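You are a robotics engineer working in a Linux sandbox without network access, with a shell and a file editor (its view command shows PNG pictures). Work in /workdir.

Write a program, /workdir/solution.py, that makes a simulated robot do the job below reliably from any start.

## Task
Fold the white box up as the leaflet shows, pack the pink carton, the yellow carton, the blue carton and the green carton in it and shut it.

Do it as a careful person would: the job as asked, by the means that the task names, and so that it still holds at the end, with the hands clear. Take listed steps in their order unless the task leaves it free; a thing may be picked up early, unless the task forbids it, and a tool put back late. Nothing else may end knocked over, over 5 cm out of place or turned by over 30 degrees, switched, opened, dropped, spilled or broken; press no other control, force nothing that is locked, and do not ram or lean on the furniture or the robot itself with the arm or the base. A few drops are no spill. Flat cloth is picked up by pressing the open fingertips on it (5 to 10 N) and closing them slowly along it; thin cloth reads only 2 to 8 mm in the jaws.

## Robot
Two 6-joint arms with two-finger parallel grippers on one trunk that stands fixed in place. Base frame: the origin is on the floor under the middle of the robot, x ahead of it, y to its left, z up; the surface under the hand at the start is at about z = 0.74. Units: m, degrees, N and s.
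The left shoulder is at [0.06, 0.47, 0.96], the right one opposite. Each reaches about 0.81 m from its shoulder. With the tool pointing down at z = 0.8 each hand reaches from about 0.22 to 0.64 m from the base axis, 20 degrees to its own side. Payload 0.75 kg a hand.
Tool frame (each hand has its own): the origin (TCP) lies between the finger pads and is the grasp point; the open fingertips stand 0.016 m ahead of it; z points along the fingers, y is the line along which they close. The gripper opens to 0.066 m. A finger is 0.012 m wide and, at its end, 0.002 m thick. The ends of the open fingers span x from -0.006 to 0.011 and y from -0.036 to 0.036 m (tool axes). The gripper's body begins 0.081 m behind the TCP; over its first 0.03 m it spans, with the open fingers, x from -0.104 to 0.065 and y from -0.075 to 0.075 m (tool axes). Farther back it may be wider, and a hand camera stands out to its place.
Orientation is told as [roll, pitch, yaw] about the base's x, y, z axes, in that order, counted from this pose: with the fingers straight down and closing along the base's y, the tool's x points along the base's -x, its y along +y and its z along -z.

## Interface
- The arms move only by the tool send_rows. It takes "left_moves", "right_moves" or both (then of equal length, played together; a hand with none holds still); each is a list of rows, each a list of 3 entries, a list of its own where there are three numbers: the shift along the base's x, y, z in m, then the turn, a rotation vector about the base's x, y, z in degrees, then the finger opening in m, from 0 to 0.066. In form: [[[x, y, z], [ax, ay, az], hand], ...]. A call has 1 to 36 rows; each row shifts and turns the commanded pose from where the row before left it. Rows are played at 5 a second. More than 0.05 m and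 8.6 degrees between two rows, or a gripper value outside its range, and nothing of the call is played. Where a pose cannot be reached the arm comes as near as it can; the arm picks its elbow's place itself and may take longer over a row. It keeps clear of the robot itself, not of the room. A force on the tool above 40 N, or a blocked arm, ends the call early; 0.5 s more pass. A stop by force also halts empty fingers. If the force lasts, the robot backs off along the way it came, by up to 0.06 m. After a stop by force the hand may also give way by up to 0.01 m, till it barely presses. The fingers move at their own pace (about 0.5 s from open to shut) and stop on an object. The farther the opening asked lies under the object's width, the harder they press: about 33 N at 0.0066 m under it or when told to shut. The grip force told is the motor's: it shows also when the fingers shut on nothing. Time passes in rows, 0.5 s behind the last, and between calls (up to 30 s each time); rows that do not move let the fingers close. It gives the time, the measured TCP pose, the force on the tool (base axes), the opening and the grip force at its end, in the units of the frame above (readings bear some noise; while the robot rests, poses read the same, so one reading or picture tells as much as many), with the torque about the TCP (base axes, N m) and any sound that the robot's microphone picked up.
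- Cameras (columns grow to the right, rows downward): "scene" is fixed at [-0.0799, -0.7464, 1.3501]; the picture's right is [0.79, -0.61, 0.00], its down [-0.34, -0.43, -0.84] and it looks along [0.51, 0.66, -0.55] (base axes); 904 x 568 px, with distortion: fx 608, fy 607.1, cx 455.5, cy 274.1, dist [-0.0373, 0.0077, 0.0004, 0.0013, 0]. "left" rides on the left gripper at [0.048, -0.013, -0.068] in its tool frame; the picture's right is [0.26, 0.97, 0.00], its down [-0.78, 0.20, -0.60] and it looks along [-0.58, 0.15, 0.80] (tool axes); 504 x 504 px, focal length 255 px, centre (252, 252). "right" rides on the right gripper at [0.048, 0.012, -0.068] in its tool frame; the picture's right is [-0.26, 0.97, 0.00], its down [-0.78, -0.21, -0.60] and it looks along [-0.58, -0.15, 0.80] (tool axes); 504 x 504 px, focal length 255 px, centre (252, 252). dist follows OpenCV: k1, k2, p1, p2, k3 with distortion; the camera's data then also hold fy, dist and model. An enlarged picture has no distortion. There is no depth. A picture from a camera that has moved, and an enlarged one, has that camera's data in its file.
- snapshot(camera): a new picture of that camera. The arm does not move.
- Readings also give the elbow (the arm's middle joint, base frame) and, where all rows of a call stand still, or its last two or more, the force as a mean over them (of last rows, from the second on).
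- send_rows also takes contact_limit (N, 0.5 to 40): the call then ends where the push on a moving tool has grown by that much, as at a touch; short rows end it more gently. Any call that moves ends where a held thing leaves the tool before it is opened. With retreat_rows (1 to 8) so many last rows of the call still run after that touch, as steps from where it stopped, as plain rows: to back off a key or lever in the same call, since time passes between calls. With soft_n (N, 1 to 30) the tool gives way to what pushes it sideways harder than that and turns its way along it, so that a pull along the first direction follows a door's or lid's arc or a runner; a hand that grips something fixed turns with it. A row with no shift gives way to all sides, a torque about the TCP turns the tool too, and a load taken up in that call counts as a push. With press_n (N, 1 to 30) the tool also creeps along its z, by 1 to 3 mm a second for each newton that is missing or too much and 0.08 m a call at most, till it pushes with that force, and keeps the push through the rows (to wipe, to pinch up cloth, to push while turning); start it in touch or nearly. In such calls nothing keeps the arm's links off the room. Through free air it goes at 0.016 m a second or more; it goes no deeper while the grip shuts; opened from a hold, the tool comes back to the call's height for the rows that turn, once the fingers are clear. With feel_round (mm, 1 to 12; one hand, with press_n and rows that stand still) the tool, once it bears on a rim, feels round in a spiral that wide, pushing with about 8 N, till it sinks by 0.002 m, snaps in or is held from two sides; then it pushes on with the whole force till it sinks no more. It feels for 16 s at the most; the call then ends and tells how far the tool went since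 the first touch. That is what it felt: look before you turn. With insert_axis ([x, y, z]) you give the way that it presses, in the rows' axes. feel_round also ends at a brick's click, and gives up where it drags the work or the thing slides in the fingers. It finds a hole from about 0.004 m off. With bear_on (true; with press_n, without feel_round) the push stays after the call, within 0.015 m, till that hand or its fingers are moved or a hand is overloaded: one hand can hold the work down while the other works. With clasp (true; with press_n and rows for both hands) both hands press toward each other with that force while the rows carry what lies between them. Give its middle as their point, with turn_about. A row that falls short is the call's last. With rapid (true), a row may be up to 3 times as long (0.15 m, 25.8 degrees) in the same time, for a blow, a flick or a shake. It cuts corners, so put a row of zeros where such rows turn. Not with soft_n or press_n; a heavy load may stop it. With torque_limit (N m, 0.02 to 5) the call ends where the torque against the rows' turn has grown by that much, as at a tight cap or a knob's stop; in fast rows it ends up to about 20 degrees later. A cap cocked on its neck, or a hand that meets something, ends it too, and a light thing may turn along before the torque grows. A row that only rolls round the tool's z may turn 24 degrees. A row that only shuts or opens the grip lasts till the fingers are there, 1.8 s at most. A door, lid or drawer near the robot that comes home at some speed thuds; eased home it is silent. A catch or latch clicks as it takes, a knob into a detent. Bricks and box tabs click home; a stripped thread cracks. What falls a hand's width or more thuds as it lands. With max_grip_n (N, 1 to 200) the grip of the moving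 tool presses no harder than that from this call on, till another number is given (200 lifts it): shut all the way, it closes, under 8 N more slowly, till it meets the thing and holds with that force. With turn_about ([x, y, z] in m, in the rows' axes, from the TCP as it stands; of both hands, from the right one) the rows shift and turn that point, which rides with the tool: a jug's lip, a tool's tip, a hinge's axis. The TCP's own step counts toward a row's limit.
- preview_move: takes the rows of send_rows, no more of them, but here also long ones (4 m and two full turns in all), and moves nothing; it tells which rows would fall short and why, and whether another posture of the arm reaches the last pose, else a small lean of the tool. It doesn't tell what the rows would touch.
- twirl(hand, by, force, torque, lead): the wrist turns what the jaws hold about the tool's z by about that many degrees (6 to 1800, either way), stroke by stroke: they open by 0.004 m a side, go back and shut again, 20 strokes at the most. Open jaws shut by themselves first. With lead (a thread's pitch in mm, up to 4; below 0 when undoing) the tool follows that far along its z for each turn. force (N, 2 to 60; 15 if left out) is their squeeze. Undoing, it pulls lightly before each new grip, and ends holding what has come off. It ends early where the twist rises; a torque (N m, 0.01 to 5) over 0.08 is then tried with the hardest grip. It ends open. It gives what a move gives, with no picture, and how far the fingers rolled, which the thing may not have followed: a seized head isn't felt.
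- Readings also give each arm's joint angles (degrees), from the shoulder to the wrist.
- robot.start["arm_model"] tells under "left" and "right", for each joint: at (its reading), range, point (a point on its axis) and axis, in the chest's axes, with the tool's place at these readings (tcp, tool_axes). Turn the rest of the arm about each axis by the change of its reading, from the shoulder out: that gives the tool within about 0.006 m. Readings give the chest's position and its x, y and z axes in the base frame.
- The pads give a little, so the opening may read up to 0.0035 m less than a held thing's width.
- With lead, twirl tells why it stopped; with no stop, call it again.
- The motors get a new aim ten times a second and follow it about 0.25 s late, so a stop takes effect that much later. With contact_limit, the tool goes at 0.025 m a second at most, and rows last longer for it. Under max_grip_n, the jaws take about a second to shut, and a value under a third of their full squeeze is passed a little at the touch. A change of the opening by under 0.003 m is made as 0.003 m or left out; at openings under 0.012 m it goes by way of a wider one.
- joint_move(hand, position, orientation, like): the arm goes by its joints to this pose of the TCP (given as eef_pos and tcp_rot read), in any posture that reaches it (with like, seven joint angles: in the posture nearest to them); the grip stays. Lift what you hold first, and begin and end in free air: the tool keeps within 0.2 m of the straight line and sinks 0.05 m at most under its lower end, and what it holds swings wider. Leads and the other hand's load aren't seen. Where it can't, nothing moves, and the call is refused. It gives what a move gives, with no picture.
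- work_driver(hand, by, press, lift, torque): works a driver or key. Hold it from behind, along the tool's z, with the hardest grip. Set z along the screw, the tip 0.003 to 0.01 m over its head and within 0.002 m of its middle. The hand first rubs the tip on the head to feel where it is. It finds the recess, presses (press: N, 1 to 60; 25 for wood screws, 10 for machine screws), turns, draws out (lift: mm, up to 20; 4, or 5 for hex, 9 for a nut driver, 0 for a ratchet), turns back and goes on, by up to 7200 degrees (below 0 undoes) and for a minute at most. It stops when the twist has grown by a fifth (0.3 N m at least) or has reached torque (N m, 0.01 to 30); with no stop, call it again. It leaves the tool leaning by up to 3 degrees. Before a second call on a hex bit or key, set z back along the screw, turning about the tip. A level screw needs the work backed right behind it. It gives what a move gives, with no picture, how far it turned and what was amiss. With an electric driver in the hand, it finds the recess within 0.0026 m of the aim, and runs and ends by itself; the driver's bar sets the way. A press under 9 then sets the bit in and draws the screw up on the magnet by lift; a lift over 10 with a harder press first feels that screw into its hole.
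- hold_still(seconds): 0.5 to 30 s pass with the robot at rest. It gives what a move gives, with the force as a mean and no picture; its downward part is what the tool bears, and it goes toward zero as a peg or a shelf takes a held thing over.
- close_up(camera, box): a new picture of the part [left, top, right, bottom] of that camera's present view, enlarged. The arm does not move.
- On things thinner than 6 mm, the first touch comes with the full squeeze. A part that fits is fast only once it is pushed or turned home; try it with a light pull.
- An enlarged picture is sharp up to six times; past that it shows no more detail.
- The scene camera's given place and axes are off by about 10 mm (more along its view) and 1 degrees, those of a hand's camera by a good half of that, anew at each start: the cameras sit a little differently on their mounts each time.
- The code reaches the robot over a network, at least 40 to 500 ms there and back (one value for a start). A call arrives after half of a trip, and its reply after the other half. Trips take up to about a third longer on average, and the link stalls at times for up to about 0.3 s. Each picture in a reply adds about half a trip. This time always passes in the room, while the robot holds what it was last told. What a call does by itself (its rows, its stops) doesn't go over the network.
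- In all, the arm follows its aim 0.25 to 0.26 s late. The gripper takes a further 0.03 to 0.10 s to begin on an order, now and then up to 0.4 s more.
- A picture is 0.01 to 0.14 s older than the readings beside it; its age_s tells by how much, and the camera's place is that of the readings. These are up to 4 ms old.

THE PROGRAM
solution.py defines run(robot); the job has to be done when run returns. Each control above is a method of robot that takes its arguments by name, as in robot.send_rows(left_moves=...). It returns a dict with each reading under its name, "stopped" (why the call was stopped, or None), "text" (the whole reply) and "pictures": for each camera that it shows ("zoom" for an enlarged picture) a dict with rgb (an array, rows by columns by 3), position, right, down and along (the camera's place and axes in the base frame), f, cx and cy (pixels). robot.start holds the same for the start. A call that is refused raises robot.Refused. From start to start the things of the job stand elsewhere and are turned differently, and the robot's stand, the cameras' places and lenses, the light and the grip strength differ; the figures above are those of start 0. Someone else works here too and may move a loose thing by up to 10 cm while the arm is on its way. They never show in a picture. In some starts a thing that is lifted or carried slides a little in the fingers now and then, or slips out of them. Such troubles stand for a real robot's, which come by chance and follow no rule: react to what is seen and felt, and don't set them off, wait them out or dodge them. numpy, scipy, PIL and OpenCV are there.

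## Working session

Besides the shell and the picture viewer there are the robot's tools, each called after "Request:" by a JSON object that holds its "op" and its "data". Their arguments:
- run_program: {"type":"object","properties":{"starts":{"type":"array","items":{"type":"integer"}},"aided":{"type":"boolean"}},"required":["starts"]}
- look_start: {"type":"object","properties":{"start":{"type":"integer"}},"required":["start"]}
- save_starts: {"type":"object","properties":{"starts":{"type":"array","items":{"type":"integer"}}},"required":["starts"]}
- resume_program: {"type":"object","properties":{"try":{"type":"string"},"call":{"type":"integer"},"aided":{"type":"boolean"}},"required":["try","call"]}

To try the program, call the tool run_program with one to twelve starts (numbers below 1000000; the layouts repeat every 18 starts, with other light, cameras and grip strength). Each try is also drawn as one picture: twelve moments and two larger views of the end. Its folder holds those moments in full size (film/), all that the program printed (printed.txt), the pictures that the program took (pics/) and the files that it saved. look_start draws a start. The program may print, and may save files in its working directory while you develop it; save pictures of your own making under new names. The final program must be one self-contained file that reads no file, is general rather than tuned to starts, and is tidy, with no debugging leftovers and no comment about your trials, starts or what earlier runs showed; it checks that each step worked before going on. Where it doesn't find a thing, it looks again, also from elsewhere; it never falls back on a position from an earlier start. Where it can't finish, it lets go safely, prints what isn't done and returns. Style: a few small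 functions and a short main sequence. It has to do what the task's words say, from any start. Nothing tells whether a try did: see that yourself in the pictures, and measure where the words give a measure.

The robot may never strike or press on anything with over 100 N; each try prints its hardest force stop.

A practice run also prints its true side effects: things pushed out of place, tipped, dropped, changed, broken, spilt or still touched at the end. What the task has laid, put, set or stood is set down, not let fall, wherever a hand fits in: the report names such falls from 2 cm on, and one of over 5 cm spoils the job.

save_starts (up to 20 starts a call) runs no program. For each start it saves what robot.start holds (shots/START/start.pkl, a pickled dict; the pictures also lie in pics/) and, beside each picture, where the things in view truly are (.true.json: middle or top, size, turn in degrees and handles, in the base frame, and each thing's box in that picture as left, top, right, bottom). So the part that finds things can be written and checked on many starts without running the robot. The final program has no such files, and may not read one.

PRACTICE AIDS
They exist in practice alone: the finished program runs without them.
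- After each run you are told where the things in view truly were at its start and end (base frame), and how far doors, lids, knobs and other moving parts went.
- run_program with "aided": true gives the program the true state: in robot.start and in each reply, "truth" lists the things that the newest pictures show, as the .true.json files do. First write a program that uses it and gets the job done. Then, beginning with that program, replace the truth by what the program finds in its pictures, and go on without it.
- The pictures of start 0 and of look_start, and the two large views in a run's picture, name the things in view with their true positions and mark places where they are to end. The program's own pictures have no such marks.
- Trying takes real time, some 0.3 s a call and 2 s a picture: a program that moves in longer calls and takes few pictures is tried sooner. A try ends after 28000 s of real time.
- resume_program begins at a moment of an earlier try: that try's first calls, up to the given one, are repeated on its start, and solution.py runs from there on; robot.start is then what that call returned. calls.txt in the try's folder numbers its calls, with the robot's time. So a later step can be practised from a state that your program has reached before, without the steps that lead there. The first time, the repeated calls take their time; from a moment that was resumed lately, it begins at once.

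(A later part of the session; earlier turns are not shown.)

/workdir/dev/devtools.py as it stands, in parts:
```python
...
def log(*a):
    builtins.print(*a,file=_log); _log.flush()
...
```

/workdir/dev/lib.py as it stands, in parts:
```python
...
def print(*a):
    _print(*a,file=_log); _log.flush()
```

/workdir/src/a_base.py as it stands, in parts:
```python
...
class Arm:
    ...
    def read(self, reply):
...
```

Request:
{"op": "resume_program", "data": {"try": "024_start15", "call": 8, "aided": true}}

```text
start 15: the program ran to its end; ended at 552 s after 314 calls; force stops 1, the hardest at 40 N; side effects: none; picture: runs/050_start15/film.png
truly, at the start (base frame, m): white box middle [0.394, -0.181, 0.741], turned -177.0 degrees; pink carton middle [0.581, 0.222, 0.76], turned 115.0 degrees; white box inside top [0.394, -0.183, 0.743], turned -177.0 degrees; yellow carton middle [0.499, 0.244, 0.76], turned 105.0 degrees; blue carton middle [0.454, 0.173, 0.76], turned 108.0 degrees; green carton middle [0.372, 0.195, 0.76], turned 118.0 degrees; order board middle [0.486, 0.212, 0.744], turned 111.0 degrees; white box inner wall middle [0.385, -0.014, 0.741], turned to -0.0 degrees (shut 90.0, open 0.0); white box right front ear middle [0.266, -0.08, 0.741], turned to -0.0 degrees (shut 90.0, open 0.0); white box wall top middle [0.387, -0.043, 0.741], turned to -0.0 degrees (shut 90.0, open 0.0); white box front wall middle [0.388, -0.073, 0.741], turned to -0.0 degrees (shut 90.0, open 0.0); white box right side middle [0.271, -0.187, 0.741], turned to 0.0 degrees (shut 90.0, open 0.0); white box right back ear middle [0.277, -0.294, 0.741], turned to 0.0 degrees (shut 90.0, open 0.0); white box left front ear middle [0.511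, -0.067, 0.741], turned to -0.0 degrees (shut 90.0, open 0.0); white box back wall middle [0.399, -0.289, 0.741], turned to -0.0 degrees (shut 90.0, open 0.0); white box left side middle [0.517, -0.175, 0.741], turned to 0.0 degrees (shut 90.0, open 0.0)
truly, at the end (base frame, m): white box middle [0.309, -0.131, 0.742], turned -180.0 degrees; pink carton middle [0.581, 0.222, 0.76], turned 115.0 degrees; white box inside top [0.309, -0.132, 0.743], turned -180.0 degrees; yellow carton middle [0.499, 0.244, 0.76], turned 105.0 degrees; blue carton middle [0.454, 0.173, 0.76], turned 108.0 degrees; green carton middle [0.372, 0.195, 0.76], turned 118.0 degrees; white box right back ear middle [0.235, -0.218, 0.772], turned to 71.7 degrees (shut 90.0, open 0.0); white box right side middle [0.208, -0.131, 0.768], turned to 80.4 degrees (shut 90.0, open 0.0); white box right front ear middle [0.236, -0.048, 0.772], turned to 80.3 degrees (shut 90.0, open 0.0); white box left back ear middle [0.382, -0.22, 0.772], turned to 68.6 degrees (shut 90.0, open 0.0); white box left side middle [0.409, -0.131, 0.768], turned to 81.7 degrees (shut 90.0, open 0.0); white box left front ear middle [0.38, -0.048, 0.772], turned to 81.5 degrees (shut 90.0, open 0.0); white box back wall middle [0.309, -0.239, 0.742], turned to -0.0 degrees (shut 90.0, open 0.0); white box front wall middle [0.308, -0.022, 0.742], turned to 0.5 degrees (shut 90.0, open 0.0); white box inner wall middle [0.308, 0.023, 0.765], turned to 60.5 degrees (shut 90.0, open 0.0); white box wall top middle [0.308, 0.007, 0.742], turned to 0.0 degrees (shut 90.0, open 0.0)
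truly, parts that move: white box inner wall turns from 90 (shut) to 0 (open) degrees: -0 at the start, -0 to 109.9 on the way, 60.5 at the end; white box right front ear turns from 90 (shut) to 0 (open) degrees: -0 at the start, -11 to 142.8 on the way, 80.3 at the end; white box wall top turns from 90 (shut) to 0 (open) degrees: -0 at the start, -0 to 8.5 on the way, 0 at the end; white box front wall turns from 90 (shut) to 0 (open) degrees: -0 at the start, -0.1 to 0.9 on the way, 0.5 at the end; white box right side turns from 90 (shut) to 0 (open) degrees: 0 at the start, 0 to 139.9 on the way, 80.4 at the end; white box right back ear turns from 90 (shut) to 0 (open) degrees: 0 at the start, -10.9 to 128.3 on the way, 71.7 at the end; white box left front ear turns from 90 (shut) to 0 (open) degrees: -0 at the start, -9.2 to 144.7 on the way, 81.5 at the end; white box back wall turns from 90 (shut) to 0 (open) degrees: -0 at the start, -1.3 to 0.5 on the way, -0 at the end
```

```bash
cd /workdir && cat > dev/lg.py <<'EOF'
"""compact log of the last run: looks show only creases that changed"""
import sys,re,glob
n=sys.argv[1] if len(sys.argv)>1 and sys.argv[1]!='-' else sorted(glob.glob('/workdir/runs/*'))[-1].split('/')[-1][:3]
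skip=re.compile(sys.argv[2]) if len(sys.argv)>2 else None
for d in sorted(glob.glob('/workdir/runs/%s*'%n)):
    print(d.split('/')[-1]); E={};T={}
    for l in open(d+'/log.txt'):
        l=re.sub(r' +',' ',l.strip()).replace('[ ','[').replace(' ]',']')
        m=re.match(r'(look\d+ .*?)\|(.*)\| true(.*)',l)
        if m:
            e,t=[{k:float(v) for k,v in re.findall(r'(\w+)=([-\d.]+)',s)} for s in m.group(2,3)]
            ch=[k for k in sorted(set(e)|set(t)) if abs(e.get(k,0)-E.get(k,0))>2.5 or (k in t and abs(t[k]-T.get(k,0))>2)]
            for k in ch: E[k]=e.get(k,0); T[k]=t.get(k,T.get(k,0))
            l=re.sub(r'(\d)\.\d*(?=[ \]])',r'\1',m.group(1).split('err')[0])+('e'+m.group(1).split('err')[1] if 'err' in m.group(1) else '')+' '.join('%s=%.0f/%s'%(k,e.get(k,0),'%.0f'%t[k] if k in t else '?') for k in ch)
        else:
            def f(m):
                k,v=m.group(1),float(m.group(2))
                if abs(v-T.get(k,0))<1: return ''
                T[k]=v; return ' %s=%.0f'%(k,v)
            l=re.sub(r' (\w+)=([-\d.]+)',f,l)
        if not (skip and skip.search(l)): print(l[:200])
    p=open(d+'/printed.txt').read().strip().split('\n')
    print('\n'.join(x[:200] for x in p[-3:]))
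EOF
python3 dev/lg.py
```

```text
050_start15
look1 r t26 ok 111/111 [392 -179 739 183] e [-1.5 1.2] 0 
press t29 o [55.5 0.9] i [-9.9 4.] l 2.8 F [-3 0 26] g 65.5/0 0.0
sw54/29 t40 o [32.3 43.6] i [-4.9 4.7] l -46.4 F [10 3 26] g 53.8/2 53.2
sw56/28 t41 o [31.5 43.8] i [-5.2 4.5] l -47.0 F [13 6 28] g 53.8/1 53.8
sw63/24 t42 o [28.5 43.8] i [-8.2 4.5] l -46.9 F [11 3 24] g 53.8/1 53.2
sw63/24 t43 o [28.4 43.7] i [-8.3 4.5] l -46.9 F [10 4 25] g 53.8/2 53.2
look2 r t51 ok 183/183 [397 -176 739 183] e [-1.6 1.1] 1 rs=28/27
look3 r t54 ok 88/88 [397 -176 739 183] e [-1.7 1.1] 1 
press t57 o [52.1 1.] i [-11.4 3.9] l 2.6 F [0 1 27] g 63.6/0 27.2
sw130/43 t69 o [-4.1 8.6] i [-8.2 4.4] l -45.4 F [4 1 28] g 5.9/3 134.7
sw132/42 t70 o [-4.4 8.5] i [-8.2 4.6] l -45.9 F [5 1 28] g 5.5/2 135.2
sw133/40 t71 o [-4.6 8.6] i [-8.4 4.6] l -46.5 F [8 1 29] g 5.5/2 135.8
look4 r t80 ok 173/173 [396 -177 739 183] e [-2.2 0.9] -0 rs=78/78
look5 r t83 ok 94/94 [396 -177 739 183] e [-2.3 1.] -0 
press t86 o [19. 0.9] i [-46.8 3.7] l 2.4 F [-1 1 22] g 65.9/0 77.6
sw135/38 t92 o [-15.7 19.1] i [-44.4 4.1] l -27.4 F [5 2 28] g 32.4/6 137.2
sw137/36 t92 o [-16.6 18.9] i [-44.6 4.2] l -27.7 F [6 2 27] g 31.6/6 139.1
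sw138/35 t93 o [-17. 18.9] i [-44.5 4.2] l -28.0 F [6 3 25] g 31.2/6 139.5
look6 r t101 ok 180/180 [396 -176 739 183] e [-1.7 2.2] -0 rs=82/82
look7 r t104 ok 93/97 [395 -177 739 183] e [-2.1 2.] -0 
press t107 o [17.8 0.7] i [-47.6 3.5] l 2.5 F [-2 1 26] g 65.5/0 82.0
sw121/35 t111 o [-10.4 21.6] i [-45.3 4.2] l -26.5 F [0 -3 22] g 39.0/0 124.6
sw134/37 t112 o [-14.6 18.9] i [-42.5 4.2] l -27.7 F [6 3 28] g 31.6/1 135.4
sw135/35 t113 o [-15.1 18.9] i [-42.6 4.1] l -28.2 F [8 3 28] g 31.2/0 136.0
look8 r t121 ok 176/176 [394 -177 739 184] e [-2.4 1.2] 0 
look9 r t123 ok 94/98 [394 -177 739 184] e [-2.5 1.4] 0 
press t127 o [19.2 0.8] i [-46.6 3.5] l 2.4 F [0 2 22] g 65.9/0 82.0
sw135/40 t132 o [-15.1 19.] i [-43.5 4.2] l -27.5 F [3 1 25] g 32.0/6 136.6
sw137/41 t132 o [-16. 18.6] i [-43.3 4.3] l -27.7 F [6 2 28] g 30.8/6 138.7
sw138/39 t133 o [-16.6 18.5] i [-43.4 4.2] l -28.0 F [8 4 29] g 30.4/4 139.6
look10 r t141 ok 178/178 [393 -178 739 184] e [-2.4 0.9] 0 
look11 r t151 ok 174/174 [335 -179 739 185] e [-2.6 0.6] 0 
look12 r t154 ok 86/86 [336 -178 738 185] e [-1.7 1.1] 0 
press t156 o [55.7 -0.1] i [-9.4 3.] l 2.7 F [-2 0 19] g 65.1/0 0.0
sw75/37 t172 o [25.2 38.7] i [-9.8 4.3] l -44.5 F [6 4 17] g 49.1/0 18.0
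sw102/42 t173 o [12. 25.] i [-9.4 4.] l -44.6 F [2 1 24] g 30.0/0 18.0
sw123/42 t175 o [-1.2 12.] i [-9.5 3.8] l -44.7 F [5 3 21] g 11.7/0 18.0
sw163/45 t176 o [-7.7 5.4] i [-9.1 4.] l -44.8 F [2 2 26] g 2.0/0 18.0
look13 r t185 ok 150/153 [332 -181 738 185] e [-0.7 2.2] 0 ls=13/14
look14 r t187 ok 86/86 [332 -181 738 185] e [-0.6 2.5] 0 
press t190 o [54.8 0.] i [-9.9 3.1] l 2.7 F [-5 -1 24] g 64.7/0 14.0
sw70/28 t200 o [27.8 39.6] i [-7.9 4.2] l -44.7 F [3 0 16] g 50.3/4 67.7
sw73/34 t202 o [27.3 38.2] i [-5.8 4.5] l -45.4 F [9 2 18] g 47.2/8 63.6
sw75/37 t202 o [25.5 38.2] i [-7.5 4.4] l -45.6 F [10 3 21] g 47.2/8 63.7
sw77/38 t204 o [24.6 38.3] i [-8.7 4.3] l -45.6 F [11 3 21] g 47.6/3 63.6
sw77/40 t205 o [24.2 38.3] i [-9. 4.3] l -45.7 F [10 3 21] g 47.6/3 63.6
look15 r t213 ok 134/145 [322 -183 738 184] e [-2.1 1.7] -0 ls=28/34 rs=79/82
look16 r t215 ok 53/67 [322 -183 738 184] e [-2.2 1.9] -0 
press t218 o [52.5 0.] i [-12.1 3.1] l 2.7 F [-2 0 22] g 64.7/0 33.7
sw129/33 t229 o [-3.6 8.3] i [-7.8 4.1] l -44.7 F [7 2 17] g 5.9/0 134.2
sw136/38 t230 o [-4.9 8.3] i [-9.1 4.1] l -45.1 F [7 3 18] g 5.9/0 134.2
sw140/42 t231 o [-5.8 8.3] i [-10. 4.1] l -45.3 F [9 3 20] g 5.9/0 134.4
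sw141/44 t232 o [-6.1 8.3] i [-10.3 4.1] l -45.3 F [11 5 22] g 5.9/0 134.6
sw145/44 t233 o [-7. 8.2] i [-11.2 4.] l -45.4 F [11 5 23] g 5.9/0 134.9
look17 r t242 ok 112/124 [319 -183 738 184] e [-0.2 2.1] 1 ls=79/78
look18 r t244 ok 84/85 [319 -184 738 184] e [-0.5 1.8] 1 
press t248 o [18.4 0.1] i [-47.4 3.2] l 2.6 F [0 1 23] g 65.9/0 78.5
sw136/28 t253 o [-16.3 19.2] i [-46.9 3.8] l -26.8 F [-4 -3 28] g 34.3/4 135.4
sw139/27 t254 o [-17.1 18.4] i [-45.2 4.] l -27.1 F [2 -1 19] g 31.6/4 137.5
sw139/31 t255 o [-17.4 18.4] i [-45.5 3.9] l -27.3 F [7 2 24] g 31.6/3 138.1
look19 r t262 ok 117/123 [317 -185 738 184] e [-0.1 1.9] -0 ls=83/82
look20 r t265 ok 85/86 [318 -185 738 184] e [0. 1.9] -0 
press t268 o [16.4 0.3] i [-49.1 3.2] l 2.6 F [-4 -3 22] g 65.5/0 81.6
sw139/29 t274 o [-17.3 18.4] i [-46.2 3.8] l -26.7 F [4 1 22] g 32.4/2 135.5
sw139/31 t275 o [-17.5 18.4] i [-46.4 3.7] l -26.9 F [7 3 21] g 32.4/2 135.9
look21 r t283 ok 122/127 [313 -185 738 185] e [-0.1 2.1] 0 
look22 r t285 ok 85/86 [313 -185 738 185] e [-0.3 2.1] 0 
press t288 o [15.1 0.2] i [-50.4 3.3] l 2.7 F [-3 -2 22] g 65.5/0 81.6
sw127/32 t292 o [-13.6 22.1] i [-49.9 3.9] l -26.5 F [-2 -3 27] g 40.6/0 125.8
sw138/31 t293 o [-17.5 19.2] i [-47.8 3.8] l -26.9 F [4 1 22] g 33.9/4 136.3
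sw139/33 t294 o [-18.1 19.1] i [-47.9 3.9] l -27.1 F [9 5 18] g 33.5/2 137.0
look23 r t302 ok 120/125 [310 -186 738 185] e [-0.5 2.5] 0 
look24 r t304 ok 85/86 [310 -186 738 185] e [-0.4 2.4] 0 
press t307 o [16.5 0.1] i [-48.1 3.1] l 2.7 F [-4 -2 25] g 64.7/0 81.6
sw136/30 t313 o [-15.8 18.6] i [-45. 3.9] l -26.7 F [1 -1 24] g 32.8/5 136.1
sw139/32 t313 o [-16.7 18.2] i [-45.2 3.7] l -27.0 F [5 1 20] g 32.0/6 137.9
sw139/34 t314 o [-17.2 18.2] i [-45.3 3.7] l -27.3 F [7 2 21] g 31.6/5 138.6
look25 r t322 ok 118/124 [307 -187 738 185] e [0.7 1.7] 1 
look26 r t331 ok 146/147 [348 -180 738 182] e [-0.2 2.1] 0 
REACH right 2 of 34 d585 [43.9 57.1 41.5 5. 87. -229.6]
left front ear t352 err [3.7 -1.5 1.2] [-0.1 -0.3 -0.6] F [-1.2 -2.5 0.7] g 2.3/12 lfe=145 ls=83 [0.36, -0.193, 0.743] -174.0
look27 r t363 ok 119/126 [358 -186 739 187] e [-0.5 3.3] 1 lfe=83/82
right front ear t381 err [0.4 -0. -0.1] [-0.1 0. 0.4] F [1.1 2.5 -0.7] g 2.3/12 rfe=143 [0.351, -0.201, 0.742] -180.0
look28 r t392 ok 204/219 [349 -198 738 180] e [-1.5 2.3] 1 rfe=82/81 rs=80/80
left back ear t411 err [0.8 1.4 2.2] [0.6 -0.2 0.4] F [-2.6 -1.8 -0.1] g 2.3/12 bw=-1 lbe=125 [0.374, -0.177, 0.744] 166.0
look29 r t421 FAIL 19/111 [332 -183 738 176] e [-41.2 -5.9] 11 lbe=26/69
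look30 r t424 ok 183/185 [372 -175 738 165] e [-1.2 3.] 1 lbe=68/69
right back ear t441 err [0.4 1.6 -0.] [0.4 -0.1 -0.4] F [-0.8 -1. 0.7] g 2.3/12 ls=82 rbe=128 rs=82 [0.359, -0.155, 0.742] 177.0
look31 r t452 FAIL 29/120 [390 -162 738 169] e [28.7 -9.3] -8 rbe=19/72
look32 r t454 ok 227/248 [360 -151 738 177] e [-1.9 1.2] 0 rbe=72/72
look33 r t468 ok 182/207 [313 -141 738 180] e [-2. 1.2] 1 
look34 r t473 ok 38/47 [313 -141 738 180] e [-1.3 1.3] 1 
press t475 o [54.8 0.4] i [-3.2 3.4] l 2.9 F [-6 3 21] g 58.1/0 0.0 0.0
sw54/31 t484 o [32.9 40.5] i [-3.7 4.3] l -44.6 F [-1 1 21] g 51.5/2 8.4 41.8
sw54/34 t484 o [32.8 40.6] i [-3.7 4.3] l -44.9 F [-4 4 27] g 51.5/2 8.4 42.1
look35 r t493 ok 170/190 [312 -140 738 181] e [-2.4 1.1] 1 iw=23/19
look36 r t495 ok 41/52 [312 -140 738 180] e [-2.3 1.2] 1 
press t498 o [51.2 0.4] i [-4.9 3.3] l 3.0 F [-10 4 22] g 56.2/0 0.2 19.3
sw72/31 t508 o [28.1 36.5] i [-4.4 3.9] l -45.1 F [-1 3 24] g 46.0/3 4.3 67.9
sw72/32 t509 o [28.1 36.5] i [-4.4 3.9] l -45.1 F [0 1 24] g 46.0/2 4.3 67.9
look37 r t517 ok 171/191 [313 -139 738 181] e [-2. 1.6] 1 iw=39/36
look38 r t520 ok 39/50 [313 -139 738 180] e [-1.8 1.8] 1 
press t523 o [46.6 0.7] i [-4.4 3.] l 2.6 F [3 -2 20] g 51.1/0 0.1 35.6
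look39 r t539 ok 160/188 [312 -143 738 180] e [-1.9 1.9] 1 iw=62/61
STOP t546 stopped in row 2 (right hand): the force on the tool passed its limit at 40 N (the readings are from after the stop); the commanded pose is now the measured one []
look40 r t552 ok 156/168 [306 -128 738 180] e [-2.5 2.1] 0 
```

```bash
cd /workdir; wc -l src/*.py dev/*.py
```

```text
   512 src/a_base.py
   122 src/b_cell.py
   163 src/c_fold.py
    49 src/d_walls.py
    32 dev/an1.py
    19 dev/an2.py
    26 dev/an3.py
    44 dev/an4.py
    43 dev/an5.py
    20 dev/an6.py
    17 dev/an7.py
    18 dev/an8.py
    18 dev/b2.py
    13 dev/build.py
    63 dev/devtools.py
    20 dev/e1.py
    16 dev/e10.py
    24 dev/e11.py
    30 dev/e12.py
    24 dev/e13.py
     8 dev/e14.py
     8 dev/e15.py
    18 dev/e16.py
    15 dev/e2.py
    11 dev/e3.py
    21 dev/e4.py
    19 dev/e5.py
    13 dev/e6.py
    12 dev/e7.py
    36 dev/e8.py
    36 dev/e9.py
    21 dev/geo.py
    23 dev/lg.py
   112 dev/lib.py
    71 dev/lib0.py
    15 dev/maps.py
    26 dev/maps2.py
    16 dev/ortho.py
    73 dev/prims.py
    29 dev/replay.py
    10 dev/rp32.py
     9 dev/sheet.py
   122 dev/vis.py
    12 dev/x.py
    30 dev/x1.py
    28 dev/x42.py
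    29 dev/x47.py
    10 dev/xc.py
    22 dev/xx.py
  2128 total
```

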